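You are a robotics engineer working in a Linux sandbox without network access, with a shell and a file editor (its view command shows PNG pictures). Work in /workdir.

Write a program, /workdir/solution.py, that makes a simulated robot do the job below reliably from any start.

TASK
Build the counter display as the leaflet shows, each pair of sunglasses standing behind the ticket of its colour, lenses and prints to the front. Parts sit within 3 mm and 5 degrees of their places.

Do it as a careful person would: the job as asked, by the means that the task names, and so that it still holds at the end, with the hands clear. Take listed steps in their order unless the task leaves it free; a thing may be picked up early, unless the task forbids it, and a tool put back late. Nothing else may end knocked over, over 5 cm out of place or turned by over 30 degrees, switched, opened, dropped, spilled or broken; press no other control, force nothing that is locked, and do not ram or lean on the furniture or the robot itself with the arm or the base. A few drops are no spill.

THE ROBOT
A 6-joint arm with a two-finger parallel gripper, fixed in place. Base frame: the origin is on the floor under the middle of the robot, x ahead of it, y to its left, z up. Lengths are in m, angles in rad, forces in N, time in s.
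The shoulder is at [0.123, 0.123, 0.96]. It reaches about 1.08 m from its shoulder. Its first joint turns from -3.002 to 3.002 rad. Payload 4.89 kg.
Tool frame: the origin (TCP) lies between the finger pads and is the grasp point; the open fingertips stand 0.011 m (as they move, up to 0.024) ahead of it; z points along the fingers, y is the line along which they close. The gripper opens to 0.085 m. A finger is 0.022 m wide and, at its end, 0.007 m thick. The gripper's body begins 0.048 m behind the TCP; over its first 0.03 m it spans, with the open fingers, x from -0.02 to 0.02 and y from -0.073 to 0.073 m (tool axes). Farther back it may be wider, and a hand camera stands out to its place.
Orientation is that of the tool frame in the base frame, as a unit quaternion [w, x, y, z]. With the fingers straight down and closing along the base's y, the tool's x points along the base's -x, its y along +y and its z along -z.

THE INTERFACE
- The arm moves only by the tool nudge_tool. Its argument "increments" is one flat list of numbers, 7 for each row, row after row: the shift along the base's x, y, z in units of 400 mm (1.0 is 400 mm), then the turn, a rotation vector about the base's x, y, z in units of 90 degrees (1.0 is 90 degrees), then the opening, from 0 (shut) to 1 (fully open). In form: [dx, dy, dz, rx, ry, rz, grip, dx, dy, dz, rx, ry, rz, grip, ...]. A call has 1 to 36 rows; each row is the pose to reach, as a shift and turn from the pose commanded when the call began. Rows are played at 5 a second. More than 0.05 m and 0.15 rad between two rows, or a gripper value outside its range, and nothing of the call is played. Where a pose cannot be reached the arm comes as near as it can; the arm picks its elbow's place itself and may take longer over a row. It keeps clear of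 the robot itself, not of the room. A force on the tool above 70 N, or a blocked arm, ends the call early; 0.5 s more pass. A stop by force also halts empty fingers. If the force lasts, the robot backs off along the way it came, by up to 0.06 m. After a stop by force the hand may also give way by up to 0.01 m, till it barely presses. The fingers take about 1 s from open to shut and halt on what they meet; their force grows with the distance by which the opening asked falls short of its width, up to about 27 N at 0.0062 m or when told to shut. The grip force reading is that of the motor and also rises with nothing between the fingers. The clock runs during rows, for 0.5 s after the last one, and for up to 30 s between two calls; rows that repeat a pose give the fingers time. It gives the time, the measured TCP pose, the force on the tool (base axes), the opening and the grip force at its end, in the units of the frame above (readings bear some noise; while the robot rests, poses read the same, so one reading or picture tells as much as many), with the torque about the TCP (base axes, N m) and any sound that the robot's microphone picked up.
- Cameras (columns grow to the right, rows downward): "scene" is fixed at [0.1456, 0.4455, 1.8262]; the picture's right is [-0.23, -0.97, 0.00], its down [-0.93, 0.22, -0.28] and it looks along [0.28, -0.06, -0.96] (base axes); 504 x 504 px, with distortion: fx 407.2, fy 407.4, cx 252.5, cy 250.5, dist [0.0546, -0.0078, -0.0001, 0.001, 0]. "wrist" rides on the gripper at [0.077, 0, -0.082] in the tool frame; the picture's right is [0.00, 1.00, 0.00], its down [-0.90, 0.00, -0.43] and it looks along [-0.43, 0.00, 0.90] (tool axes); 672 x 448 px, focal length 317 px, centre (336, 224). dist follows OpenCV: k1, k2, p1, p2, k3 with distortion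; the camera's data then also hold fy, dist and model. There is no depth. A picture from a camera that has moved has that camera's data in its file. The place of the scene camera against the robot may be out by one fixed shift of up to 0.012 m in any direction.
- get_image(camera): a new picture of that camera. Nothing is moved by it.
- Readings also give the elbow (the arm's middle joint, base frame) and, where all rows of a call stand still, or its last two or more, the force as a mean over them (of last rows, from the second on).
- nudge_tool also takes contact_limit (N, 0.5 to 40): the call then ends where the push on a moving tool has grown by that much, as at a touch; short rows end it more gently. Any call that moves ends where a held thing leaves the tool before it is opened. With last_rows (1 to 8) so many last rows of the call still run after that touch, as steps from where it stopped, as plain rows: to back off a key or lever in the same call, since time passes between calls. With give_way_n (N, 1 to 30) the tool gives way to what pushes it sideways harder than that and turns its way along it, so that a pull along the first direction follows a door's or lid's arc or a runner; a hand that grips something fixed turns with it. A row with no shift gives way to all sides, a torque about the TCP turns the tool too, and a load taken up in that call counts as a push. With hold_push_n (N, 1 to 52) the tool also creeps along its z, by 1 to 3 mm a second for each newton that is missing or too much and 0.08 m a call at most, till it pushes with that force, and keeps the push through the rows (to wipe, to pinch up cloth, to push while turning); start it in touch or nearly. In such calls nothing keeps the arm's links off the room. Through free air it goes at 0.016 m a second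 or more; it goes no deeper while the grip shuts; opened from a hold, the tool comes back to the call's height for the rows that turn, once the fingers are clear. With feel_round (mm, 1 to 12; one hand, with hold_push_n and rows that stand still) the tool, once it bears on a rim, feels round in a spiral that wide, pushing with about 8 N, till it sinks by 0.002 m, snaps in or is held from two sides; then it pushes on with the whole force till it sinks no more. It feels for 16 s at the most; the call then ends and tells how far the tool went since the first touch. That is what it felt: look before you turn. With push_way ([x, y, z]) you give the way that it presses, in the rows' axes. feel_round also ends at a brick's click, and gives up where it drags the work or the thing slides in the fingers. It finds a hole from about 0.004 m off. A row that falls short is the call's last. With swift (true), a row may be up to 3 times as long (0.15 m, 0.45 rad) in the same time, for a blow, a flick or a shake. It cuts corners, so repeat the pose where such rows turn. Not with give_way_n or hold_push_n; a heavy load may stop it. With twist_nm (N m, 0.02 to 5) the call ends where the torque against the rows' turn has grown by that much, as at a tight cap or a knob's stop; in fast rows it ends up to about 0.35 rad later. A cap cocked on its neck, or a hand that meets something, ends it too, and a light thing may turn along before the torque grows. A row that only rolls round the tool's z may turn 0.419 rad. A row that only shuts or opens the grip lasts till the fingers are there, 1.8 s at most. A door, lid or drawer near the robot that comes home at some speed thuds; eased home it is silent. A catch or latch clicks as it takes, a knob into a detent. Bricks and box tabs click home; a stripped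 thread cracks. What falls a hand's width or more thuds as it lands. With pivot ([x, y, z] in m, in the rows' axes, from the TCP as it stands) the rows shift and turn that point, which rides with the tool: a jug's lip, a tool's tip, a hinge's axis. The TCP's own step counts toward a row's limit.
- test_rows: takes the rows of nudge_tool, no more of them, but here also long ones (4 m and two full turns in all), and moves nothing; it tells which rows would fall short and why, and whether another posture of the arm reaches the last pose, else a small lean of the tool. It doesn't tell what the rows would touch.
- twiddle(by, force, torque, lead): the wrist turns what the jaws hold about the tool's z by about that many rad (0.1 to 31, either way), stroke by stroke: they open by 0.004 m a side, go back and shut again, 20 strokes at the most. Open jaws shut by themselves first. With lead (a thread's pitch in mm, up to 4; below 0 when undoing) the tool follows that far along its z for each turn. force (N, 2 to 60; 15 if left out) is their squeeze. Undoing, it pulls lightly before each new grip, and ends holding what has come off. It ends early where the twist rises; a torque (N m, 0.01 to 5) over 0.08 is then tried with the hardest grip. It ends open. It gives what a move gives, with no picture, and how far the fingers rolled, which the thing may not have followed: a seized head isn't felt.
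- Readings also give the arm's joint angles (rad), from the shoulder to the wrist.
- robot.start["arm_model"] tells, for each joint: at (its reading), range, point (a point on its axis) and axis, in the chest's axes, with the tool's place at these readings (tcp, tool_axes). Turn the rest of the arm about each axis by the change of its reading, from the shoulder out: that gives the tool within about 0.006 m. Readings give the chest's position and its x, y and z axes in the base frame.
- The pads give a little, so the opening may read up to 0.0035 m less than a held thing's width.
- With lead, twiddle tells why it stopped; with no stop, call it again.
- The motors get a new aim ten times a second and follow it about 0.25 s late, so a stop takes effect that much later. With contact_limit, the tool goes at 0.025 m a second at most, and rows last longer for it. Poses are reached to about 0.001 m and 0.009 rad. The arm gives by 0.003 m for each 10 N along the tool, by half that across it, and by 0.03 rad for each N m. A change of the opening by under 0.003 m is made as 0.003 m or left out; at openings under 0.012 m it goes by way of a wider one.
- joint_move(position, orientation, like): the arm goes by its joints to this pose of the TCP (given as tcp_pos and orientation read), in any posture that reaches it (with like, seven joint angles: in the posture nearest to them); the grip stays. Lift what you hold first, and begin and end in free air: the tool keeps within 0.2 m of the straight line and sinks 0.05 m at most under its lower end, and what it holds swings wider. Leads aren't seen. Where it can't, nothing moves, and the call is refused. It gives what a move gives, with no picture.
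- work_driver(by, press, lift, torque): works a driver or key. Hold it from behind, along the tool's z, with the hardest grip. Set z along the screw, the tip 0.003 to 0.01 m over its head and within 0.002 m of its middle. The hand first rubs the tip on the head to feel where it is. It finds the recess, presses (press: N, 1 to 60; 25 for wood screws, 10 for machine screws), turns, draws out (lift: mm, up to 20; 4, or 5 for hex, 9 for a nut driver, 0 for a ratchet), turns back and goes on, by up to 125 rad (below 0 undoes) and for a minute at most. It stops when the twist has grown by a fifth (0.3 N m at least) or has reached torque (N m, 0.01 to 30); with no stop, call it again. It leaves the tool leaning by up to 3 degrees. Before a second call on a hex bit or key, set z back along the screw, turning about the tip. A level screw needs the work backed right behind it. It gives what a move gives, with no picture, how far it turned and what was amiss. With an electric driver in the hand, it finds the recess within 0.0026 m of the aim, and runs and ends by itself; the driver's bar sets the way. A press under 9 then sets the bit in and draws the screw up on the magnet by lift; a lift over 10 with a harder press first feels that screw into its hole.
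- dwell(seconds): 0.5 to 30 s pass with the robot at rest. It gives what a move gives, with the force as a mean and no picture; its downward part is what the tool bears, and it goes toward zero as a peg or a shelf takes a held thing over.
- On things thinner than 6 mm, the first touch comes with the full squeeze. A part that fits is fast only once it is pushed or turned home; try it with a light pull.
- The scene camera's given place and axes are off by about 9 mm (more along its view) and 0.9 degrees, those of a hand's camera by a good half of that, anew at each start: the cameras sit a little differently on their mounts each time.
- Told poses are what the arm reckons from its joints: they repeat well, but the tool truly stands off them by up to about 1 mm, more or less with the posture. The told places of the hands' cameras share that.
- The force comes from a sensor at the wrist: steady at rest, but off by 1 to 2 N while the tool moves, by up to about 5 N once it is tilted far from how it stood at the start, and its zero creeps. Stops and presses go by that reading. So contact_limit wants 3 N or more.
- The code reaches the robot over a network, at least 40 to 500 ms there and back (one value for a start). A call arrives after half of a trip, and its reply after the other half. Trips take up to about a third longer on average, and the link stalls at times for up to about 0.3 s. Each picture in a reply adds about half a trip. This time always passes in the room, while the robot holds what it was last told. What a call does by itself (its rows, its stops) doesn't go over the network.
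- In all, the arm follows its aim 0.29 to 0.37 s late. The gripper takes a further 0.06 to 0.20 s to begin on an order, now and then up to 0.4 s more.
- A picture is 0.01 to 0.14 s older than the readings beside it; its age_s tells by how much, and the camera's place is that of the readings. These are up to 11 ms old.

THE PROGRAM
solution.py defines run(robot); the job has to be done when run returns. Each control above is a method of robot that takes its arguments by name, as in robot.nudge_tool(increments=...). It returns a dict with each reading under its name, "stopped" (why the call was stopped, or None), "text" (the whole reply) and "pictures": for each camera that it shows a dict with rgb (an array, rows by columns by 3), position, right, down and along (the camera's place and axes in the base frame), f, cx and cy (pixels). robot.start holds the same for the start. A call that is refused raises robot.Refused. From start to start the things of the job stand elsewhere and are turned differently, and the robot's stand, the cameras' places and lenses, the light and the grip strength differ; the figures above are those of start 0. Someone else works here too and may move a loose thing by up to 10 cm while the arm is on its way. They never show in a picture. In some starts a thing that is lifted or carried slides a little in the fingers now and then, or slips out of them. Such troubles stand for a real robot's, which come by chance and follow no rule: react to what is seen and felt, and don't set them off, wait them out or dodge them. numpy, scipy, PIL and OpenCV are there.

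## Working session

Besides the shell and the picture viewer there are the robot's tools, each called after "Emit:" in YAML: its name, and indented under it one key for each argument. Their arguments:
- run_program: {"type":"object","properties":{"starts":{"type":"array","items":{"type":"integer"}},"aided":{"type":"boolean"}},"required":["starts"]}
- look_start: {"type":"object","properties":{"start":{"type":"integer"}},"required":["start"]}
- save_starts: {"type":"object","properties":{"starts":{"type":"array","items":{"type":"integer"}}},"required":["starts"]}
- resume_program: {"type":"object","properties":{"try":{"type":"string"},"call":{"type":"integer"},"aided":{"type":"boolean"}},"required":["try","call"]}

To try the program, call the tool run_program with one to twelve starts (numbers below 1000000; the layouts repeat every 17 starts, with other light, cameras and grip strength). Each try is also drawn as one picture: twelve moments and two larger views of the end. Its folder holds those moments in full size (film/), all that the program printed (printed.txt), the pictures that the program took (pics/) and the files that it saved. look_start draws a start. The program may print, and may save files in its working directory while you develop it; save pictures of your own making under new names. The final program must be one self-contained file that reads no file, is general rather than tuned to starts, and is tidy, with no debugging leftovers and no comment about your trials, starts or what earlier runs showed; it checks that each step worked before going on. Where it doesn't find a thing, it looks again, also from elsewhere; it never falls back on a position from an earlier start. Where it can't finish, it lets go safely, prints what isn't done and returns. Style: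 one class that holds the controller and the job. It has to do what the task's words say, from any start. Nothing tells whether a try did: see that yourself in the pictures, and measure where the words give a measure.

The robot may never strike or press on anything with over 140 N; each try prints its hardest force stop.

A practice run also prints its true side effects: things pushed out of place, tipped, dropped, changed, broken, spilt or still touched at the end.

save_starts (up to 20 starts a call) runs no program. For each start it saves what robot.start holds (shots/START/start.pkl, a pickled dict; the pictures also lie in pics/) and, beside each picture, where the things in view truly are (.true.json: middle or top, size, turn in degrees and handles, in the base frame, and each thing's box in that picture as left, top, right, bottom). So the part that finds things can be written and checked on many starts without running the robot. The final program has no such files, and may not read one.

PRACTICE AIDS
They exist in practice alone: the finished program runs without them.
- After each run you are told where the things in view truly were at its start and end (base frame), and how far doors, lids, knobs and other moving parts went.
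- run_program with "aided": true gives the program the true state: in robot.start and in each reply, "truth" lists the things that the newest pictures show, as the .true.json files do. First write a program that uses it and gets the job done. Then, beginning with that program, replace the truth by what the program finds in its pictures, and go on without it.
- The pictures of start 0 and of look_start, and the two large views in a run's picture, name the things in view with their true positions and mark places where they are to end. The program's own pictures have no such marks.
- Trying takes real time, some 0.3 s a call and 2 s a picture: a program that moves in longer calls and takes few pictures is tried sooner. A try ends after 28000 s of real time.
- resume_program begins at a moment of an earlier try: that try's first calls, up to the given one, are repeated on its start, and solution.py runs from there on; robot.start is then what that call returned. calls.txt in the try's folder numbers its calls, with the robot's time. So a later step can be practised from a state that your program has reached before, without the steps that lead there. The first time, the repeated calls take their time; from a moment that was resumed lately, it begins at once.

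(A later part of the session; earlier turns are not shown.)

```bash
cd /workdir && ls && wc -l part*.py && cat part1.py
```

```text
K1.npy
__pycache__
base1.npy
core.py
dbg.py
dev.py
ed.py
exp1.py
explore.py
eye1.npy
g1.py
g2.py
g3.py
g4.py
g5.py
g6.py
g_S.pkl
g_items.pkl
g_p.npy
g_p2.npy
h1.py
h2.py
h3.py
h4.py
h5.py
he1.npy
hset.pkl
hset.py
k1.py
k2.py
lg.sh
m1.py
m2.py
m3.py
m4.py
m5.py
m6.py
m7.py
main.py
main_v1.py
mk.sh
mont.py
off.py
p1.py
p1_v2.py
p1_v3.py
p1_v4.py
p2.py
p2_v2.py
p2_v3.py
p2_v4.py
p3_v2.py
p3_v3.py
p3_v4.py
part1.py
part2.py
part3.py
pics
poses1.pkl
q1.py
rec.py
runs
shots
show.py
sm.py
sm.sh
solution.py
start0
sx.sh
t1.py
t2.py
t3.py
t4.py
t5.py
truth.py
v
viz.py
wrapper.py
z1.py
z2.py
  358 part1.py
  450 part2.py
  617 part3.py
 1425 total
"""Builds the sunglasses counter display that the leaflet shows.

All lengths are in mm and all poses are 4 x 4 matrices in the robot's base frame.
A part's own frame has x to the right, y to the back and z up from its underside.

The hand camera is calibrated on the display's base. Each part is found by its colour and then
fitted by its edges. A grasp is chosen that is free and within reach both where the part lies and
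where it goes. Over its seat, part and seat are measured in one picture; the part is then lowered
by feel, let go and looked at again.
"""
import itertools
from types import SimpleNamespace

import cv2
import numpy as np
from scipy.optimize import least_squares, linear_sum_assignment, minimize
from scipy.spatial.transform import Rotation
from dbg import DBG

DEG = np.pi / 180


class Record(SimpleNamespace):
    """Named fields, compared by identity."""
    __eq__, __ne__, __hash__ = object.__eq__, object.__ne__, object.__hash__


class Setback(Exception):
    """A step did not work."""


# ---------------------------------------------------------------- poses

def pose(x=0.0, y=0.0, z=0.0, yaw=0.0):
    c, s = np.cos(yaw), np.sin(yaw)
    return np.array([[c, -s, 0, x], [s, c, 0, y], [0, 0, 1, z], [0, 0, 0, 1.0]])


def twist(v):
    """The pose of a shift v[:3] and a rotation vector v[3:]; also for rows of them."""
    v = np.asarray(v, float)
    T = np.zeros(v.shape[:-1] + (4, 4))
    T[..., :3, :3] = Rotation.from_rotvec(v[..., 3:6]).as_matrix()
    T[..., :3, 3] = v[..., :3]
    T[..., 3, 3] = 1
    return T


def turn(axis, angle):
    return twist(np.r_[0, 0, 0, np.eye(3)["xyz".index(axis)] * angle])


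def inv(T):
    return np.linalg.inv(T)


def apply(T, P):
    return np.asarray(P, float) @ T[:3, :3].T + T[:3, 3]


def yaw_of(T):
    return np.arctan2(T[1, 0], T[0, 0])


def rotvec(T):
    return Rotation.from_matrix(T[..., :3, :3]).as_rotvec()


def shifted(T, d):
    U = T.copy()
    U[:3, 3] += d
    return U


def raised(T, dz):
    return shifted(T, (0, 0, dz))


def apart(A, B):
    return np.linalg.norm(A[..., :3, 3] - B[..., :3, 3], axis=-1)


def angle(A, B):
    return np.linalg.norm(rotvec(A @ inv(B)), axis=-1)


DOWN = np.diag([-1.0, 1, -1, 1])
MOUNT = pose(77, 0, -81.7, 90 * DEG) @ turn("x", -25.5 * DEG)
TABLE_GUESS = 740.0


# ---------------------------------------------------------------- shapes

def block(w, d, z0, z1, x=0.0, y=0.0):
    return [[x - w / 2, y - d / 2, z0], [x + w / 2, y + d / 2, z1]]


def rim(w, d, z, x=0.0, y=0.0):
    c = [(x + a * w / 2, y + b * d / 2, z) for a, b in ((-1, -1), (1, -1), (1, 1), (-1, 1))]
    return [(c[i], c[(i + 1) % 4]) for i in range(4)]


def corners(w, d, z0, z1):
    return [((a * w / 2, b * d / 2, z0), (a * w / 2, b * d / 2, z1)) for a in (-1, 1) for b in (-1, 1)]


def cuboid(w, d, h):
    return rim(w, d, 0) + rim(w, d, h) + corners(w, d, 0, h)


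def shape(name, lines, boxes, step, **more):
    """Points, directions and radii along a thing's edges and round bars, the boxes that it fills, and how it is handled.

    tone, bar, level: its material, and its outline (length, width, free margin) from above at that height.
    turns: in how many ways it fits its seat. sided: its outline tells front from back.
    lettering: half width, bottom and top of the print on its front.
    grips: (yaw of the jaws, x, y, z of the pads' middle, how far the fingertips pass that point).
    """
    points, directions = [], []
    for line in lines:
        a, b = (np.r_[end, 0.0][:4] for end in line)
        length = np.linalg.norm((b - a)[:3])
        n = max(1, round(length / step))
        inset = 0 if a[3] else min(1.2 / length, 0.2)
        points.append(a + (b - a) * (inset + (1 - 2 * inset) * (np.arange(n)[:, None] + 0.5) / n))
        directions.append(np.tile((b - a)[:3] / length, (n, 1)))
    points, boxes = np.vstack(points), np.array(boxes, float)
    return Record(**dict(dict(tone=None, turns=1, sided=False, lettering=None, screens=boxes), **more), name=name, boxes=boxes,
                  P=points[:, :3], R=points[:, 3], D=np.vstack(directions), size=boxes[:, 1].max(0) - boxes[:, 0].min(0))


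def outline(form, eye):
    """Points and directions along a shape's edges; those of its round bars depend on the eye's place."""
    if not form.R.any():
        return form.P, form.D
    rays = form.P - eye
    across = np.cross(form.D, rays)
    across *= (form.R / np.linalg.norm(across, axis=1))[:, None]
    P = np.vstack([rays + across, rays - across])
    passing = (rays ** 2).sum(1) - (P @ rays.T) ** 2 / (P ** 2).sum(1)[:, None]
    free = (passing > np.maximum(form.R - 0.4, 0) ** 2 - 1e-3).all(1)
    return P[free] + eye, np.vstack([form.D, form.D])[free]


def post(name, height):
    lines = cuboid(16, 16, height) + rim(10, 10, height + 8.6) + corners(10, 10, height, height + 8.6)
    return shape(name, lines, [block(16, 16, 0, height), block(10, 10, height, height + 8.6)], 1.5,
                 tone="metal", bar=(15, 15, 8), level=height + 4, turns=4,
                 grips=[(yaw, 0, 0, height - down, 9) for yaw in (0, 90) for down in (11, 6)])


def upright():
    half = [(-9, -6), (9, -6), (9, -3.3), (3.5, -3.3), (3.5, 3.3), (9, 3.3)]
    top = [(s * x, s * y, 166) for s in (1, -1) for x, y in half]
    lines = list(zip(top, top[1:] + top[:1])) * 2 + rim(20, 14, 164.9) + rim(20, 14, 0) * 2 + corners(20, 14, 0, 164.9)
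    boxes = [block(20, 3.4, 0, 166, 0, s * 5.3) for s in (-1, 1)] + [block(8, 14, 0, 166)]
    return shape("upright", lines, boxes, 2.0, screens=np.array([block(20, 14, 0, 164.9), block(18, 12, 0, 166)]),
                 tone="metal", bar=(20, 14, 8), level=166, turns=2,
                 grips=[(yaw, 0, 0, 146, 12) for yaw in (0, 90)])


def sunglasses():
    lens = [(7.8, 34, 3.2), (13.2, 42, 3.1), (23.5, 44.4, 3.1), (46.3, 44.6, 3.1), (57, 42, 3), (60.4, 32.6, 3.1), (59.4, 20, 2.9),
            (55.6, 8.5, 2.3), (47, 3, 2.1), (35, 2, 2), (24.5, 3, 2.1), (15.6, 10, 2.4), (11, 20, 2.4), (7.8, 34, 3.2)]
    brow = [(12, 37.2, 3.3), (22, 40.5, 3.3), (35, 41.2, 3.3), (48, 40.3, 3.3), (57, 37.3, 3.3)]
    bridge = [(0, 33, 2.1), (8, 31.3, 2.1)]
    temples = [[(-64, 1.8, 33.5), (25, 10.1, 33.5), (43.6, 10.7, 26.5), (57.7, 11.2, 16), (69.7, 11.3, 5.5)],
               [(64, 1.8, 33.5), (-25, 3, 33.5), (-45, 2.6, 27.5), (-57.3, 2.4, 16), (-69.8, 2, 5.5)]]
    chains = [[(s * x, -10.2, z, r) for x, z, r in chain] for s in (-1, 1) for chain in (lens, brow, bridge)]
    chains += [[(*point, 1.8) for point in temple] for temple in temples]
    ends = [(w, d, h, s * x, y, z) for s in (-1, 1)
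            for w, d, h, x, y, z in ((7.8, 11.7, 10, 66.2, -7, 29.9), (5, 4.5, 5, 66.5, 1.1, 33.5))]
    lines = [line for chain in chains for line in zip(chain, chain[1:])]
    lines += [np.add(line, end[3:]) for end in ends for line in cuboid(*end[:3])]
    screens = [block(w, d, z, z + h, x, y) for w, d, h, x, y, z in ends] + [block(38, 1, 9, 38, s * 35, -10.2) for s in (-1, 1)]
    return shape("sunglasses", lines, [block(144, 26, 0, 40), block(126, 6, 0, 47, 0, -10)], 2.0, screens=np.array(screens),
                 sided=True, bar=(140, 20, 12), level=32,
                 grips=[(0, x, 0.04 * x - 1.25, 35, past) for x in (0, -12, 12, -24, 24) for past in (9, 6)])


HOLES = [(x, y, w, d) for s in (-1, 1)
         for x, y, w, d in ((85 * s, -56, 16.6, 16.6), (85 * s, 16, 16.6, 16.6), (75 * s, 74, 20.6, 14.6))]
BASE = shape("base", rim(350, 190, 22) + [e for x, y, w, d in HOLES for e in rim(w, d, 20.8, x, y) * 2],
             [block(350, 190, 0, 20.6)], 3.0, sided=True, tone="wood", bar=(350, 190, 25), level=22)
SLOT = rim(38.6, 5.6, 22, 0, -19.5)
CRADLE = shape("cradle", cuboid(162, 51, 22) + rim(162, 51, 12) + rim(156, 33, 20.6, 0, 6) + SLOT * 3 + (SLOT * 2 + rim(162, 51, 22))[1::2] * 2,
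               [block(162, 51, 0, 20.6)], 2.0, sided=True, tone="white", bar=(162, 51, 8), level=21,
               grips=[(0, x, 0, z, 8) for x in (0, -12, 12, -25, 25, -40, 40) for z in (12, 16)])
HEADER = shape("header", cuboid(196, 26, 36), [block(196, 26, 0, 36)], 2.0, tone="wood", bar=(196, 28, 12), level=30,
               lettering=(75, 12, 24), grips=[(0, 0, 0, z, 11) for z in (20, 26)])
MIRROR = shape("mirror", cuboid(140, 3, 138) + rim(140, 3, 138)[1::2] * 5 + rim(140, 3, 0)[1::2] * 3, [block(140, 3, 0, 138)], 2.0, turns=2,
               grips=[(0, 0, 0, z, 11) for z in (118, 74)])
TICKET = shape("ticket", cuboid(36, 3, 24) + (rim(36, 3, 24)[1::2] + rim(36, 3, 0)[1::2]) * 2, [block(36, 3, 0, 24)], 1.0, bar=(36, 6, 8), level=20,
               lettering=(14, 9.5, 15.5), grips=[(0, 0, 0, 19, past) for past in (7, 4)])
TALL_POST, SHORT_POST, UPRIGHT, GLASSES = post("tall post", 86), post("short post", 36), upright(), sunglasses()
POST_RACK = shape("post rack", cuboid(300, 50, 20), [block(300, 50, 0, 20)], 3.0, tone="slate", bar=(300, 50, 15), level=18)
TICKET_RACK = shape("ticket rack", cuboid(240, 32, 12), [block(240, 32, 0, 12)], 3.0, tone="slate", bar=(240, 32, 12), level=11)
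STAND = shape("mirror stand", cuboid(160, 56, 24) + rim(144, 7, 24), [block(160, 56, 0, 24)], 3.0,
              tone="slate", bar=(160, 54, 12), level=20)
RACKS = {POST_RACK: [(pose(x, 0, 6, np.pi / 2), (UPRIGHT, TALL_POST, SHORT_POST)) for x in range(-125, 126, 50)],
         TICKET_RACK: [(pose(x, 0, 5), (TICKET,)) for x in (-90, -30, 30, 90)], STAND: [(pose(z=6), (MIRROR,))]}
REST = pose(0, -20, 22)
SHEET = pose(z=45) @ turn("x", 60 * DEG)
PLAN = shape("plan", apply(SHEET, rim(126, 68.4, 0)), [block(126, 1, -2, -1)], 2.0, tone="wood", bar=(126, 70, 12), level=45)
PLAN_SCALE = 126 / 350
LEAFLET = np.array([block(440, 316, -60, 0, -98, 102)])

# The ranges of tints(), less those of the table, that each material takes.
TONES = {"white": ((-0.16, 0.07), (0.08, 0.36), (-0.22, 9)), "metal": ((-0.2, 0.03), (0.09, 0.36), (-0.5, 9)),
         "slate": ((-0.3, -0.06), (0.13, 0.42), (-1.1, -0.08)), "wood": ((0.13, 0.8), (-0.45, 0.15), (-1.7, 0.1)),
         "pink": ((0.18, 9), (0.17, 9), (-9, 9)), "yellow": ((0.04, 0.42), (-9, -0.33), (-9, 9)),
         "blue": ((-9, -0.07), (0.42, 9), (-9, 9)), "green": ((-9, -0.18), (-0.9, 0.1), (-9, 9))}
COLOURS = ("pink", "yellow", "blue", "green")

# Where a part is tried, beside its measured seat; the seat is measured anew before each round.
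AIMS = [[(0, 0)], [(0, 0), (1.2, 0), (-1.2, 0), (0, 1.2), (0, -1.2)], [(0, 0), (2.4, 0), (-2.4, 0), (0, 2.4), (0, -2.4)],
        [(1.5, 1.5), (-1.5, -1.5), (1.5, -1.5), (-1.5, 1.5), (3.6, 0), (-3.6, 0)]]


def fingertip(gap):
    """How far the fingertips stand ahead of the tool's origin."""
    return np.sqrt(57.5 ** 2 - (gap / 2 - 5.5) ** 2) - 33


def hand_boxes(gap):
    """The boxes that the hand fills: six for the fingers, eight for their links, then palm and camera."""
    h, t = gap / 2, fingertip(gap)
    swing = 0.58 - np.arcsin((h - 5.5) / 57.5)
    joint, knuckle = np.array([h + 25.5, t - 51]), np.array([30.6, -83.5]) + 31.7 * np.array([np.cos(swing), np.sin(swing)])
    parts = [(h, h + 7.5, 11, t - 38, t), (h + 3, h + 14, 8, t - 38, t - 12), (h + 1, h + 24, 14, t - 50, t - 33)]
    for s in (0, 1 / 3, 2 / 3, 1):
        y, z = joint + s * (knuckle - joint)
        parts.append((min(h + 1, h + 1 + s * (5 - h)), y + 6.5, 20, z - 9, z + 7))
    return np.array([block(2 * w, b - a, z0, z1, 0, s * (a + b) / 2) for a, b, w, z0, z1 in parts for s in (-1, 1)]
                    + [block(80, 80, -200, -76), block(60, 64, -125, -70, 70)])


def hidden(eye, P, boxes, margin):
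    """Which of the points lie behind a box, seen from the eye."""
    d = P - eye
    d = np.where(abs(d) < 1e-9, 1e-9, d)[:, None]
    a, b = (boxes[:, 0] - margin - eye) / d, (boxes[:, 1] + margin - eye) / d
    near, far = np.minimum(a, b).max(2), np.maximum(a, b).min(2)
    return ((near < far) & (near < 1) & (far > 0)).any(1)


def solids(T, boxes):
    """The middle poses and half sizes of boxes given in the frames T."""
    frames = np.tile(np.eye(4), (len(boxes), 1, 1))
    frames[:, :3, 3] = boxes.mean(1)
    return T[..., None, :, :] @ frames, (boxes[:, 1] - boxes[:, 0]) / 2


def gaps(A, a, B, b):
    """The least distance, or a little less, from each of the boxes (A, a) to any of the boxes (B, b)."""
    A, a = A[..., None, :3, :].astype(np.float32), a[..., None, :].astype(np.float32)
    B, b = B[:, :3].astype(np.float32), b.astype(np.float32)
    R = abs(A[..., :3].swapaxes(-1, -2) @ B[..., :3])
    d = (B[..., 3] - A[..., 3])[..., None]
    own = abs((d * A[..., :3]).sum(-2)) - a - (R * b[:, None]).sum(-1)
    other = abs((d * B[..., :3]).sum(-2)) - b - (R * a[..., None]).sum(-2)
    return np.maximum(own, other).max(-1).min(-1)


def thing_at(form, T, colour=None, on=None, **more):
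    """A thing of the job; 'on' is the rack or base that carries it, and 'astray' tells that it has to be searched for."""
    return Record(form=form, T=T, colour=colour, on=on, astray=False, **more)


def overlap(form, T, other):
    return gaps(*solids(T, form.boxes), *solids(other.T, other.form.boxes)).min() < -5


# ---------------------------------------------------------------- pictures

def sample(image, uv):
    flat = uv.reshape(-1, 2).astype(np.float32)
    n = len(flat)
    flat = np.vstack([flat, np.zeros((1024 - n % 1024, 2), np.float32)]).reshape(-1, 1024, 2)
    out = cv2.remap(image, flat, None, cv2.INTER_LINEAR, borderMode=cv2.BORDER_REPLICATE)
    return out.reshape(-1, *image.shape[2:])[:n].reshape(*uv.shape[:-1], *image.shape[2:])


def pixels(view, C):
    """Pixel places of points given in the camera's frame."""
    xy = C[..., :2] / np.maximum(C[..., 2:], 1e-3)
    if view.dist is not None:
        r2 = np.minimum((xy ** 2).sum(-1, keepdims=True), 2.0)
        xy = xy * (1 + view.dist[0] * r2 + view.dist[1] * r2 ** 2)
    return xy * view.f + view.centre


def in_picture(view, uv, border=4):
    h, w = view.rgb.shape[:2]
    return (uv[..., 0] > border) & (uv[..., 0] < w - 1 - border) & (uv[..., 1] > border) & (uv[..., 1] < h - 1 - border)


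def tints(rgb):
    """Log ratios of red and of blue to green, and log brightness."""
    log = np.log(rgb + 6)
    return np.stack([log[..., 0] - log[..., 1], log[..., 2] - log[..., 1], log[..., 1]], -1)


def ramp(x, lo, hi):
    return np.clip((x - lo) / (hi - lo), 0, 1)


def edge_offsets(view, uv, normal, reach):
    """How far along its normal the nearest strong edge lies from each point, and its strength."""
    s = np.arange(-reach - 1, reach + 1.01, 0.5)
    line = uv[:, None] + s[:, None] * normal[:, None]
    along = (normal[:, ::-1] * (1, -1))[:, None]
    profile = sum(sample(view.smooth, line + k * along) for k in (-1.2, 0, 1.2)) / 3
    g = np.linalg.norm(profile[:, 2:] - profile[:, :-2], axis=2) / (profile[:, 1:-1].mean((1, 2))[:, None] + 30)
    s, a, b, c = s[2:-2], g[:, :-2], g[:, 1:-1], g[:, 2:]
    peaks = (b >= a) & (b > c)
    k = np.argmax(peaks * np.sqrt(b) * np.exp(-0.5 * (s / (0.7 * reach)) ** 2), axis=1)
    a, b, c, peak = (m[np.arange(len(k)), k] for m in (a, b, c, peaks))
    return s[k] + 0.25 * (a - c) / np.minimum(a - 2 * b + c, -1e-9) * peak, b * peak


def slopes(view, blur):
    """The picture's structure tensor at that blur, relative to its brightness."""
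    if blur not in view.slopes:
        image = cv2.GaussianBlur(view.rgb, (0, 0), blur)
        gain = (max(blur, 1.0) / (image.mean(2, keepdims=True) + 30)).astype(np.float32)
        gx, gy = (cv2.Sobel(image, -1, dx, 1 - dx, ksize=1) * gain / 2 for dx in (1, 0))
        view.slopes[blur] = np.stack([(gx * gx).sum(2), (gx * gy).sum(2), (gy * gy).sum(2)], -1)
    return view.slopes[blur]


def find_bars(evidence, cell, length, width, ring, count):
    """The places (column, row, yaw, score) where a bar of that size best fits a map."""
    half = int(np.hypot(length / 2 + ring, width / 2 + ring) / cell) + 2
    X, Y = np.meshgrid(*[np.arange(-half, half + 1) * cell] * 2)
    best, best_yaw = np.full(evidence.shape, -9, np.float32), np.zeros(evidence.shape)
    step = min(15 * DEG, 0.6 * width / length, 4 * cell / length)
    for yaw in np.arange(0, np.pi / (2 if length == width else 1), step):
        out = np.maximum(abs(X * np.cos(yaw) + Y * np.sin(yaw)) - length / 2,
                         abs(Y * np.cos(yaw) - X * np.sin(yaw)) - width / 2)
        inside = np.clip(0.5 - out / cell, 0, 1)
        around = np.clip(0.5 - (out - ring) / cell, 0, 1) - inside
        kernel = (inside / inside.sum() - around / around.sum()).astype(np.float32)
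        score = cv2.filter2D(evidence, -1, kernel, borderType=cv2.BORDER_CONSTANT)
        best_yaw[score > best] = yaw
        best = np.maximum(best, score)
    found = []
    rows, columns = np.indices(best.shape)
    for _ in range(count):
        row, column = np.unravel_index(np.argmax(best), best.shape)
        yaw = best_yaw[row, column]
        found.append((column, row, yaw, best[row, column]))
        dx, dy = (columns - column) * cell, (rows - row) * cell
        best[(abs(dx * np.cos(yaw) + dy * np.sin(yaw)) < 0.6 * length + 8)
             & (abs(dy * np.cos(yaw) - dx * np.sin(yaw)) < 0.6 * width + 8)] = -9
    return found
```

```bash
cd /workdir && cat part2.py
```

```text
class DisplayBuilder:
    """The arm's controller, its eyes and the job."""

    def __init__(self, robot):
        self.robot = robot
        self.eye = MOUNT.copy()
        self.table = TABLE_GUESS
        self.things, self.fixtures, self.seats = [], [], []
        self.base = self.held = self.grip = None
        self.opening = 85.0
        self.take_reading(robot.start)
        self.measure_arm(robot.start)

    # ------------------------------------------------------------ the arm

    def take_reading(self, reading):
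        self.reading = reading
        self.tool = np.eye(4)
        self.tool[:3, :3] = Rotation.from_quat(np.roll(reading["orientation"], -1)).as_matrix()
        self.tool[:3, 3] = np.array(reading["tcp_pos"]) * 1000
        self.gap = reading["finger_gap"] * 1000
        self.force = np.array(reading["ft_force"])

    def measure_arm(self, start):
        model = start["arm_model"]
        p = np.array(model["point"] + [model["tcp"]]) * 1000
        side = np.array(model["axis"][1])
        flat = p - np.outer(p @ side, side)
        self.arm = Record(root=p[0] + np.array(start["chest position"]) * 1000, offset=(p[6] - p[0]) @ side,
                          upper=np.linalg.norm(flat[3] - flat[1]), fore=np.linalg.norm(flat[4] - flat[3]),
                          wrist=np.linalg.norm(np.cross(p[7] - p[5], model["axis"][6])),
                          hand=(p[7] - p[5]) @ model["axis"][6], roll=model["range"][6][1] - 0.12)

    def bearing(self, T):
        return np.arctan2(T[..., 1, 3] - self.arm.root[1], T[..., 0, 3] - self.arm.root[0])

    def posture(self, T):
        """Where the joints stand for tool poses T, the reach to spare, and the last joint's angle."""
        arm, z = self.arm, T[..., :3, 2]
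        hub = T[..., :3, 3] - arm.hand * z - arm.root
        q = np.arctan2(hub[..., 1], hub[..., 0]) - np.arcsin(np.minimum(arm.offset / np.hypot(hub[..., 0], hub[..., 1]), 1))
        side = np.stack([-np.sin(q), np.cos(q), 0 * q], -1)
        link = np.cross(z, side)
        link /= np.linalg.norm(link, axis=-1, keepdims=True)
        wrist = hub - arm.wrist * link - arm.offset * side
        span = np.linalg.norm(wrist, axis=-1, keepdims=True)
        ahead = np.minimum((span ** 2 + arm.upper ** 2 - arm.fore ** 2) / (2 * span), arm.upper)
        elbow = (wrist * ahead + np.cross(wrist, side) * np.sqrt(arm.upper ** 2 - ahead ** 2)) / span
        back, bend = -T[..., :3, 0], wrist + arm.offset * side
        joints = [hub, hub - 25 * z, bend, bend - 25 * link, wrist, wrist - 20 * side]
        joints += [wrist + s * (elbow - wrist) for s in (0.2, 0.4, 0.6)]
        return Record(joints=np.stack(joints, -2) + arm.root, spare=arm.upper + arm.fore - 5 - span[..., 0],
                      roll=np.arctan2((np.cross(link, back) * z).sum(-1), (link * back).sum(-1)))

    def reaches(self, T, margin=0.0):
        posture = self.posture(T)
        return (posture.spare > margin) & (abs(posture.roll) < self.arm.roll)

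    def within_reach(self, T):
        """The poses, each drawn in toward the robot as far as the arm needs."""
        T = np.array(T)
        for _ in range(6):
            inward = (self.arm.root - T[..., :3, 3]) * (1, 1, 0)
            inward /= np.linalg.norm(inward, axis=-1, keepdims=True)
            T[..., :3, 3] += inward * np.maximum(-self.posture(T).spare, 0)[..., None]
        return T

    def between(self, A, B, step=15.0):
        """Poses from A to B, with the wrist rolling the way that its joint allows."""
        ends = np.array([A, B])
        roll, bearing = self.posture(ends).roll, self.bearing(ends)
        level = [pose(yaw=-b) @ T @ turn("z", -r) for T, b, r in zip(ends, bearing, roll)]
        lean = rotvec(level[1] @ inv(level[0]))
        swing = np.linalg.norm(lean) + abs(roll[1] - roll[0] - bearing[1] + bearing[0])
        n = int(max(apart(A, B), 150 * swing) / step) + 1
        s = np.arange(1, n + 1)[:, None] / n
        spin = np.eye(6)[5]
        path = (twist(spin * (bearing[0] + s * (bearing[1] - bearing[0]))) @ twist(s * np.r_[0, 0, 0, lean]) @ level[0]
                @ twist(spin * (roll[0] + s * (roll[1] - roll[0]))))
        path[:, :3, 3] = A[:3, 3] + s * (B[:3, 3] - A[:3, 3])
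        return path

    def paced(self, A, path, pace):
        """Rows from A along a path of close poses, so many mm each."""
        path = np.concatenate([[A], path])
        moves = np.c_[np.diff(path[:, :3, 3], axis=0), rotvec(path[1:] @ inv(path[:-1]))]
        cost = np.maximum(np.linalg.norm(moves[:, :3], axis=1), np.linalg.norm(moves[:, 3:], axis=1) / 0.003) / pace
        clock = np.r_[0, np.cumsum(cost + 1e-9)]
        rows = []
        for t in np.linspace(0, clock[-1], int(clock[-1]) + 2)[1:]:
            i = min(np.searchsorted(clock, t), len(moves)) - 1
            part = moves[i] * (t - clock[i]) / (clock[i + 1] - clock[i])
            rows.append(twist(np.r_[0, 0, 0, part[3:]]) @ path[i])
            rows[-1][:3, 3] = path[i, :3, 3] + part[:3]
        return rows

    def play(self, poses, **options):
        """Plays the poses as rows; tells whether all of them ran."""
        origin = self.tool
        for first in range(0, len(poses), 36):
            chunk = np.array(poses[first:first + 36])
            rows = np.c_[(chunk[:, :3, 3] - origin[:3, 3]) / 400, rotvec(chunk @ inv(origin)) / (np.pi / 2),
                         np.full(len(chunk), np.clip(self.opening / 85, 0, 1))]
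            try:
                self.take_reading(self.robot.nudge_tool(increments=rows.ravel().tolist(), **options))
            except self.robot.Refused as refusal:
                raise Setback(f"a move was refused: {refusal}")
            DBG.move(self, chunk[-1], options)
            if angle(self.tool, chunk[-1]) < 0.004:
                self.tool[:3, :3] = chunk[-1][:3, :3]
            if self.held and self.gap < max(0.15 * self.held.width, 1):
                part, self.held = self.held, None
                part.T, part.astray = self.tool @ self.grip, True
                raise Setback(f"the {part.form.name} left the fingers")
            if self.reading["stopped"] or "out of reach" in self.reading["text"]:
                return False
            origin = chunk[-1]
        return True

    def move(self, goal, pace=20.0, **options):
        """Goes straight to the goal."""
        rows = self.paced(self.tool, self.between(self.tool, goal), pace)
        return self.play(rows + rows[-1:] * 2, **options)

    def align(self, goal, **options):
        """Goes the last bit to the goal from one side, as the joints ignore the smallest steps; tells whether it met nothing."""
        beside = shifted(goal, pose(yaw=self.bearing(goal))[:3, :3] @ (-1, 3, 2))
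        for _ in range(4):
            if not self.play(self.paced(self.tool, beside[None], 4.0) + [beside] + [goal] * 3, **options):
                return False
            DBG("align", self.tool[:3, 3] - goal[:3, 3])
            if np.linalg.norm(self.tool[:2, 3] - goal[:2, 3]) < 0.35:
                break
        return True

    def set_opening(self, opening):
        self.opening = opening
        self.play([self.tool] * 3)

    def clearance(self, poses, gap, things, load=None):
        """How near the hand, the arm and a load come to the things and fixtures, at each of the poses."""
        boxes = [solids(t.T, t.form.boxes) for t in things] + self.fixtures
        B, b = (np.concatenate(part) for part in zip(*boxes))
        own = np.tile(np.eye(4), (len(poses), 9, 1, 1))
        own[..., :3, 3] = self.posture(poses).joints
        bodies = [solids(poses, hand_boxes(gap)), (own, np.full((9, 3), 42.0))]
        if load is not None:
            bodies += [solids(pose(z=sag) @ poses @ self.grip, load.form.boxes) for sag in (0, -12)]
        least = np.full(len(poses), 60.0)
        for A, a in bodies:
            lo, hi = A[..., :3, 3].reshape(-1, 3).min(0), A[..., :3, 3].reshape(-1, 3).max(0)
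            extent = (abs(B[:, :3, :3]) @ b[..., None])[..., 0] + np.linalg.norm(a, axis=1).max() + 30
            near = ((B[:, :3, 3] + extent > lo) & (B[:, :3, 3] - extent < hi)).all(1)
            if near.any():
                least = np.minimum(least, gaps(A, a, B[near], b[near]).min(-1))
        return least

    def travel(self, goal, opening=None):
        """Goes to the goal on the lowest way that is free, and arrives with that opening."""
        start, best = self.tool, None
        if opening is not None and self.clearance(start[None], opening, self.things)[0] > 10:
            self.opening = opening
        gap = self.gap if self.held else max(self.gap, self.opening)
        things = [t for t in self.things if t is not self.held]
        ends = np.array([start, goal])
        at_ends = self.clearance(ends, gap, things, self.held)
        for rise, pull in [(None, 0)] + sorted(itertools.product((0, 30, 70, 120, 180, 250), (0, 120, 240)), key=sum):
            stops = [start, goal]
            if rise is not None:
                tops = [raised(T, ends[:, 2, 3].max() + rise - T[2, 3]) for T in ends]
                drawn = [shifted(T, pose(yaw=self.bearing(T))[:3, 0] * -min(pull, max(self.radius(T) - 480, 0))) for T in tops]
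                stops[1:1] = [tops[0], *drawn, tops[1]] if pull else tops
            legs = [self.within_reach(self.between(A, B)) for A, B in zip(stops, stops[1:]) if apart(A, B) + angle(A, B) > 0.01]
            legs = legs or [goal[None]]
            path = np.concatenate(legs)
            away = [np.linalg.norm(path[:, :2, 3] - T[:2, 3], axis=1) + 100 * angle(path, T) for T in ends]
            needed = np.minimum(18, np.minimum(*(c - 1.5 + 0.25 * d for c, d in zip(at_ends, away))))
            margin = (self.clearance(path, gap, things, self.held) - needed).min()
            if best is None or margin > best[0]:
                best = margin, legs
            if margin >= 0:
                break
        DBG("travel", rise, pull, best[0], at_ends)
        if best[0] < -12:
            raise Setback("no free way was found")
        rows = [start]
        for leg in best[1]:
            rows += self.paced(rows[-1], leg, 35.0 if self.held else 45.0) + [leg[-1]]
        if not self.play(rows[1:] + rows[-1:]) and apart(self.tool, goal) > 10:
            raise Setback("the arm was stopped on its way")
        if opening not in (None, self.opening):
            self.set_opening(opening)

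    def radius(self, T):
        return np.linalg.norm(T[:2, 3] - self.arm.root[:2])

    def viewpoint(self, target, distance, heading, pitch=0.0, roll=0.0):
        """The tool pose from which the hand camera shows the target beside the fingers."""
        T = pose(*target, heading) @ turn("x", roll) @ turn("y", -pitch) @ DOWN
        return T @ inv(self.eye @ turn("x", 6 * DEG) @ pose(z=distance))

    def look(self, target, distance, heading=None, pitch=5 * DEG, roll=0.0):
        """Takes a picture of the target from about there, or from as near to there as is free and within reach."""
        heading = self.bearing(pose(*target)) if heading is None else heading
        options = sorted(itertools.product((0, 40, 80, 130, 190), (0, 10, 20, 30)), key=lambda o: o[0] + 5 * o[1])
        poses = np.array([self.viewpoint(target, distance + more, heading, pitch + lean * DEG, roll) for more, lean in options])
        drawn = self.within_reach(poses)
        room = self.clearance(drawn, 85, [t for t in self.things if t is not self.held], self.held)
        cost = np.arange(len(poses)) + 0.3 * apart(poses, drawn) + 5 * np.maximum(25 - room, 0)
        self.travel(drawn[np.argmin(cost)], None if self.held else 85.0)
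        return self.picture()

    # ------------------------------------------------------------ the eyes

    def picture(self, camera="wrist"):
        return self.make_view(self.robot.get_image(camera=camera)["pictures"][camera], camera == "wrist")

    def make_view(self, picture, on_hand):
        told = np.eye(4)
        told[:3, :3] = Rotation.from_matrix(np.array([picture[k] for k in ("right", "down", "along")]).T).as_matrix()
        told[:3, 3] = np.array(picture["position"]) * 1000
        rgb = picture["rgb"].astype(np.float32)
        view = Record(rgb=rgb, smooth=cv2.GaussianBlur(rgb, (0, 0), 0.6), f=picture["f"], dist=picture.get("dist"),
                      centre=np.array([picture["cx"], picture["cy"]]) - 0.5, slopes={}, tones={}, told=told, tool=None,
                      hand=hand_boxes(self.gap + 2 * bool(self.held))[:14])
        if on_hand:
            self.tool[:3, :3] = (told @ inv(MOUNT))[:3, :3]
            view.tool = self.tool.copy()
            if self.held:
                self.held.T = self.tool @ self.grip
        DBG.view(self, view)
        return view

    def camera(self, view):
        return view.told if view.tool is None else view.tool @ self.eye

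    def project(self, view, T, P):
        """The pixels of points in the frame T, and which of them the picture shows past the fingers."""
        C = apply(inv(self.camera(view)) @ T, P)
        uv = pixels(view, C)
        return uv, (C[..., 2] > 20) & in_picture(view, uv) & (sample(self.past_fingers(view), uv) > 0.9)

    def past_fingers(self, view):
        """A mask of the pixels that the fingers leave free."""
        if "free" not in view.tones:
            mask = view.tones["free"] = np.ones(view.rgb.shape[:2], np.float32)
            for lo, hi in view.hand[:10] + [[-1.5], [1.5]] if view.tool is not None else ():
                uv = pixels(view, apply(inv(self.eye), list(itertools.product(*zip(lo, hi)))))
                cv2.fillConvexPoly(mask, cv2.convexHull(np.clip(uv, -9999, 9999).astype(np.int32)), 0)
        return view.tones["free"]

    def tone(self, view, name):
        """How much each pixel looks like that material."""
        if name not in view.tones:
            tint = tints(view.smooth) - self.cast
            bare = (abs(tint[::3, ::3, :2]).max(2) < 0.04) & (abs(tint[::3, ::3, 2]) < 0.5)
            tint[..., 2] -= np.median(tint[::3, ::3, 2][bare]) if bare.sum() > 500 else 0
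            lo, hi = np.transpose(TONES[name]).astype(np.float32)
            soft = 0.04 + 0.4 * np.minimum(abs(lo), abs(hi))
            soft[2] = 0.19
            view.tones[name] = np.clip(np.minimum(tint - lo, hi - tint) / soft + 0.5, 0, 1).prod(2).astype(np.float32)
        return view.tones[name]

    def in_colour(self, view, colour):
        """The view with only that colour left in it."""
        if colour is None:
            return view
        image = np.repeat(self.tone(view, colour)[..., None] * 40 + 100, 3, axis=2)
        return Record(**dict(vars(view), rgb=image, smooth=image, slopes={}))

    def visible(self, view, form, T, others=()):
        """The edge points of a shape at T that a view shows, with their pixels and normals."""
        camera = self.camera(view)
        M = inv(camera) @ T
        P, D = outline(form, inv(M)[:3, 3])
        C = apply(M, P)
        uv = pixels(view, C)
        along = pixels(view, apply(M, P + D)) - uv
        length = np.linalg.norm(along, axis=1)
        ok = (C[:, 2] > 20) & in_picture(view, uv) & (length * C[:, 2] / view.f > 0.15)
        screens = [(T, form.screens, -0.25), (view.tool, view.hand, 1.5)]
        for U, boxes, margin in screens + [(thing.T, thing.form.boxes, 0.5) for thing in others]:
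            back = inv(U)
            ok[ok] = ~hidden(apply(back, camera[:3, 3]), apply(back @ T, P[ok]), boxes, margin)
        return Record(P=P[ok], uv=uv[ok], normal=along[ok, ::-1] * (-1, 1) / length[ok, None], length=length[ok])

    def search(self, form, T, views, spans, steps, others=(), about=None, probes=()):
        """The pose on a grid round T (shifts and turns in the frame 'about', else its own) that the edges bear out best.

        With probes, which are such shifts and turns, the edges that they would move count most.
        """
        about = T if about is None else about
        axes = [np.arange(-round(a / b), round(a / b) + 1) * b if a else [0] for a, b in zip(spans, steps)]
        poses = about @ twist(np.array(list(itertools.product(*axes)))) @ inv(about) @ T
        total, count = np.zeros(len(poses)), 0
        for view in views:
            edges = self.visible(view, form, T, others)
            if len(edges.P) < 5:
                continue
            worth = np.ones(len(edges.P))
            if len(probes):
                moved = [self.project(view, about @ twist(probe) @ inv(about) @ T, edges.P)[0] - edges.uv for probe in probes]
                worth = edges.length * np.clip(abs((moved * edges.normal).sum(-1)).max(0) / 2, 0.1, 1)
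            P, normal, worth = (a[::len(a) // 160 + 1] for a in (edges.P, edges.normal, worth))
            M = (inv(self.camera(view)) @ poses).astype(np.float32)
            C = P.astype(np.float32) @ M[:, :3, :3].transpose(0, 2, 1) + M[:, None, :3, 3]
            blur = float(np.clip(round(0.9 * steps[0] * view.f / np.median(C[0, :, 2])) / 2, 1, 6))
            weights = np.c_[normal[:, 0] ** 2, 2 * normal[:, 0] * normal[:, 1], normal[:, 1] ** 2].astype(np.float32)
            S = sample(slopes(view, blur), pixels(view, C))
            across = np.maximum((S * weights).sum(-1), 0)
            strength = np.sqrt(np.maximum(2 * across - S[..., 0] - S[..., 2], 0))
            total += (strength / (strength + 0.08)) @ worth
            count += worth.sum()
        return (poses[np.argmax(total)], total.max() / count) if count else (T, 0.0)

    def adjust(self, sightings, sigma, reaches=(3, 2, 2, 1.5)):
        """Fits x, of spread sigma, so that shapes lie on the pictures' edges.

        A sighting holds a view, a shape, the shape's pose in that camera's frame as a function of x,
        and the things that may hide it.
        """
        sigma = np.add(sigma, 1e-6)
        x = np.zeros(len(sigma))
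        for reach in reaches:
            rows = []
            for view, form, place, others in sightings:
                edges = self.visible(view, form, self.camera(view) @ place(x), others)
                if len(edges.P):
                    offset, strength = edge_offsets(view, edges.uv, edges.normal, reach)
                    nudged = np.array([place(x + e) for e in np.diag(sigma * 1e-3)])
                    moved = pixels(view, edges.P @ nudged[:, :3, :3].transpose(0, 2, 1) + nudged[:, None, :3, 3]) - edges.uv
                    rows.append(np.c_[-offset, ramp(strength, 0.02, 0.1), (moved * edges.normal).sum(2).T / 1e-3])
            if not rows:
                return Record(x=x, good=0.0, count=0, spread=sigma)
            rows = np.vstack(rows)
            r, trust, J, u = rows[:, 0], rows[:, 1], rows[:, 2:], np.zeros(len(x))
            for _ in range(4):
                w = trust / (1 + ((r + J @ u) / (0.3 * reach)) ** 2) ** 2
                H = (J.T * w) @ J + np.eye(len(x))
                u = -np.linalg.solve(H, J.T @ (w * r) + x / sigma)
            x, r = x + u * sigma, r + J @ u
        return Record(x=x, good=np.mean((abs(r) < 0.47 * reach) & (trust > 0.2)), count=len(r),
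                      spread=np.sqrt(np.diag(inv(H))) * sigma)

    def fit(self, form, T, views, sigma, others=(), about=None, log=True):
        """The pose near T, within the spreads sigma in the frame 'about' or its own, that fits the views' edges."""
        about = T if about is None else about
        rest = inv(about) @ T
        scale = np.clip(0.8 * views[-1].f / apart(self.camera(views[-1]), T @ pose(z=form.size[2])), 1, 1.6)
        result = self.adjust([(view, form, lambda x, M=inv(self.camera(view)) @ about: M @ twist(x) @ rest, others)
                              for view in views], sigma, np.array([3, 2, 2, 1.5]) * scale)
        result.T = about @ twist(result.x) @ rest
        log and DBG.fit(self, form, result, views, others)
        return result

    def fit_colour(self, colour, T, views, span):
        """The pose near T on the table at which the views show most of a pair of sunglasses in its colour."""
        points, x = GLASSES.P[GLASSES.R > 0], np.zeros(3)

        def at(x):
            return pose(x[0], x[1], 0, x[2] / 60) @ pose(yaw=yaw_of(T), z=T[2, 3]) @ tumble

        tumble, spot = inv(pose(*T[:3, 3], yaw_of(T))) @ T, pose(*T[:2, 3])
        for blur in (3.0, 1.5):
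            shown = []
            for view in views:
                M, ok = inv(self.camera(view)) @ spot, self.project(view, spot @ at(x), points)[1]
                if ok.sum() > 20:
                    width = blur * view.f / np.median(apply(M @ at(x), points[ok])[:, 2])
                    shown.append((view, M, points[ok], cv2.GaussianBlur(self.tone(view, colour), (0, 0), width)))
            if not shown:
                return T, 0.0

            def cover(x):
                return np.concatenate([sample(image, pixels(v, apply(M @ at(x), P))) for v, M, P, image in shown]).mean()

            x = minimize(lambda x: 0.002 * x @ x / span ** 2 - cover(x), x, method="L-BFGS-B", options=dict(eps=0.1, maxiter=25)).x
        return spot @ at(x), cover(x)

    def plan_map(self, views, images, frame, size, cell):
        """The views' images laid onto the level plane of a frame, and averaged."""
        X, Y = np.meshgrid(*[np.arange(-s / 2, s / 2, cell) for s in size])
        P = apply(frame, np.stack([X, Y, 0 * X], -1).reshape(-1, 3))
        total, weight = np.zeros(len(P), np.float32), np.zeros(len(P), np.float32)
        for view, image in zip(views, images):
            eye = self.camera(view)[:3, 3]
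            uv, ok = self.project(view, np.eye(4), P)
            w = ((eye[2] - frame[2, 3]) / np.linalg.norm(P[ok] - eye, axis=1)) ** 4
            total[ok] += w * sample(image, uv[ok])
            weight[ok] += w
        return (total / np.maximum(weight, 0.02)).reshape(X.shape)

    def bars(self, form, views, images, frame, size, count):
        """Poses and scores of the places on the table, within a rectangle, that look most like a shape from above."""
        cell = 2.0 if form.bar[0] < 50 else 4.0
        frame = pose(*frame[:2, 3], self.table, yaw_of(frame))
        found = find_bars(self.plan_map(views, images, raised(frame, form.level), size, cell), cell, *form.bar, count)
        return [(frame @ pose(c * cell - size[0] / 2, r * cell - size[1] / 2, 0, yaw), score) for c, r, yaw, score in found]

    def best_views(self, views, form, T, count=3):
        """The views that show most of a thing, and from closest."""
        def worth(view):
            return self.project(view, T, form.P[::5])[1].mean() ** 2 / apart(self.camera(view), T)
        return sorted(views, key=worth)[-count:]

    def refine(self, form, T, views, colour=None, others=(), span=8.0):
        """Fits a thing that stands on the table near T, whichever way round it is turned."""
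        flips = [T, T @ pose(yaw=np.pi)] if form.sided else [T]
        if form is GLASSES:
            flips = [U for U, cover in (self.fit_colour(colour, U, views, span) for U in flips) if cover > 0.25]
            if not flips:
                return Record(T=T, good=0.0, count=0)
            span = 4.0
        radius = form.size[:2].max() / 2
        spans, steps = (span, span, 0, 0, 0, min(span / radius, np.pi / 4)), (2, 2, 1, 1, 1, min(2 / radius, 0.15))
        fits = [self.fit(form, self.search(form, U, views, spans, steps, others)[0], views,
                         (3, 3, 0.5, 0.002, 0.002, 3 / radius), others) for U in flips]
        return max(fits, key=lambda seen: seen.good)

    def find(self, form, views, frame, size, count, colour=None, others=()):
        """Up to so many things of one form that stand on the table within a rectangle, the surest first."""
        found = []
        for T, score in self.bars(form, views, [self.tone(v, colour or form.tone) for v in views], frame, size, count + 8):
            if score > 0.15 and len(found) < count + 2 and not any(overlap(form, T, other) for other in others):
                seen = self.refine(form, T, self.best_views(views, form, T), colour, others)
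                if self.convincing(form, seen):
                    found.append(thing_at(form, seen.T, colour, worth=seen.good * score))
        kept = []
        for thing in sorted(found, key=lambda thing: -thing.worth):
            if not any(overlap(form, thing.T, other) for other in kept):
                kept.append(thing)
        return kept[:count]

    @staticmethod
    def convincing(form, seen):
        return seen.count >= 20 and seen.good > (0.38 if form is GLASSES else 0.45)

    def lettered(self, thing, view):
        """Whether the long face of a thing that the view shows bears a print, and whether that is its front."""
        front = apply(inv(thing.T), self.camera(view)[:3, 3])[1] < 0
        half, low, high = thing.form.lettering
        X, Z = np.meshgrid(np.arange(-half, half, 0.5), np.arange(low, high, 0.5))
        uv, ok = self.project(view, thing.T, np.stack([X, 0 * X + thing.form.size[1] * (0.5 - front), Z], -1))
        face = np.log(sample(view.smooth, uv)[:, ok.all(0)] + 30)
        if face.shape[1] < 20:
            raise Setback(f"the {thing.form.name}'s face is out of sight")
        contrast = (cv2.GaussianBlur(face, (0, 0), 1.0) - cv2.blur(face, (21, 1))).std((0, 1)).max()
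        DBG("lettering", thing.form.name, thing.colour, contrast, front)
        return contrast > 0.04, front
```

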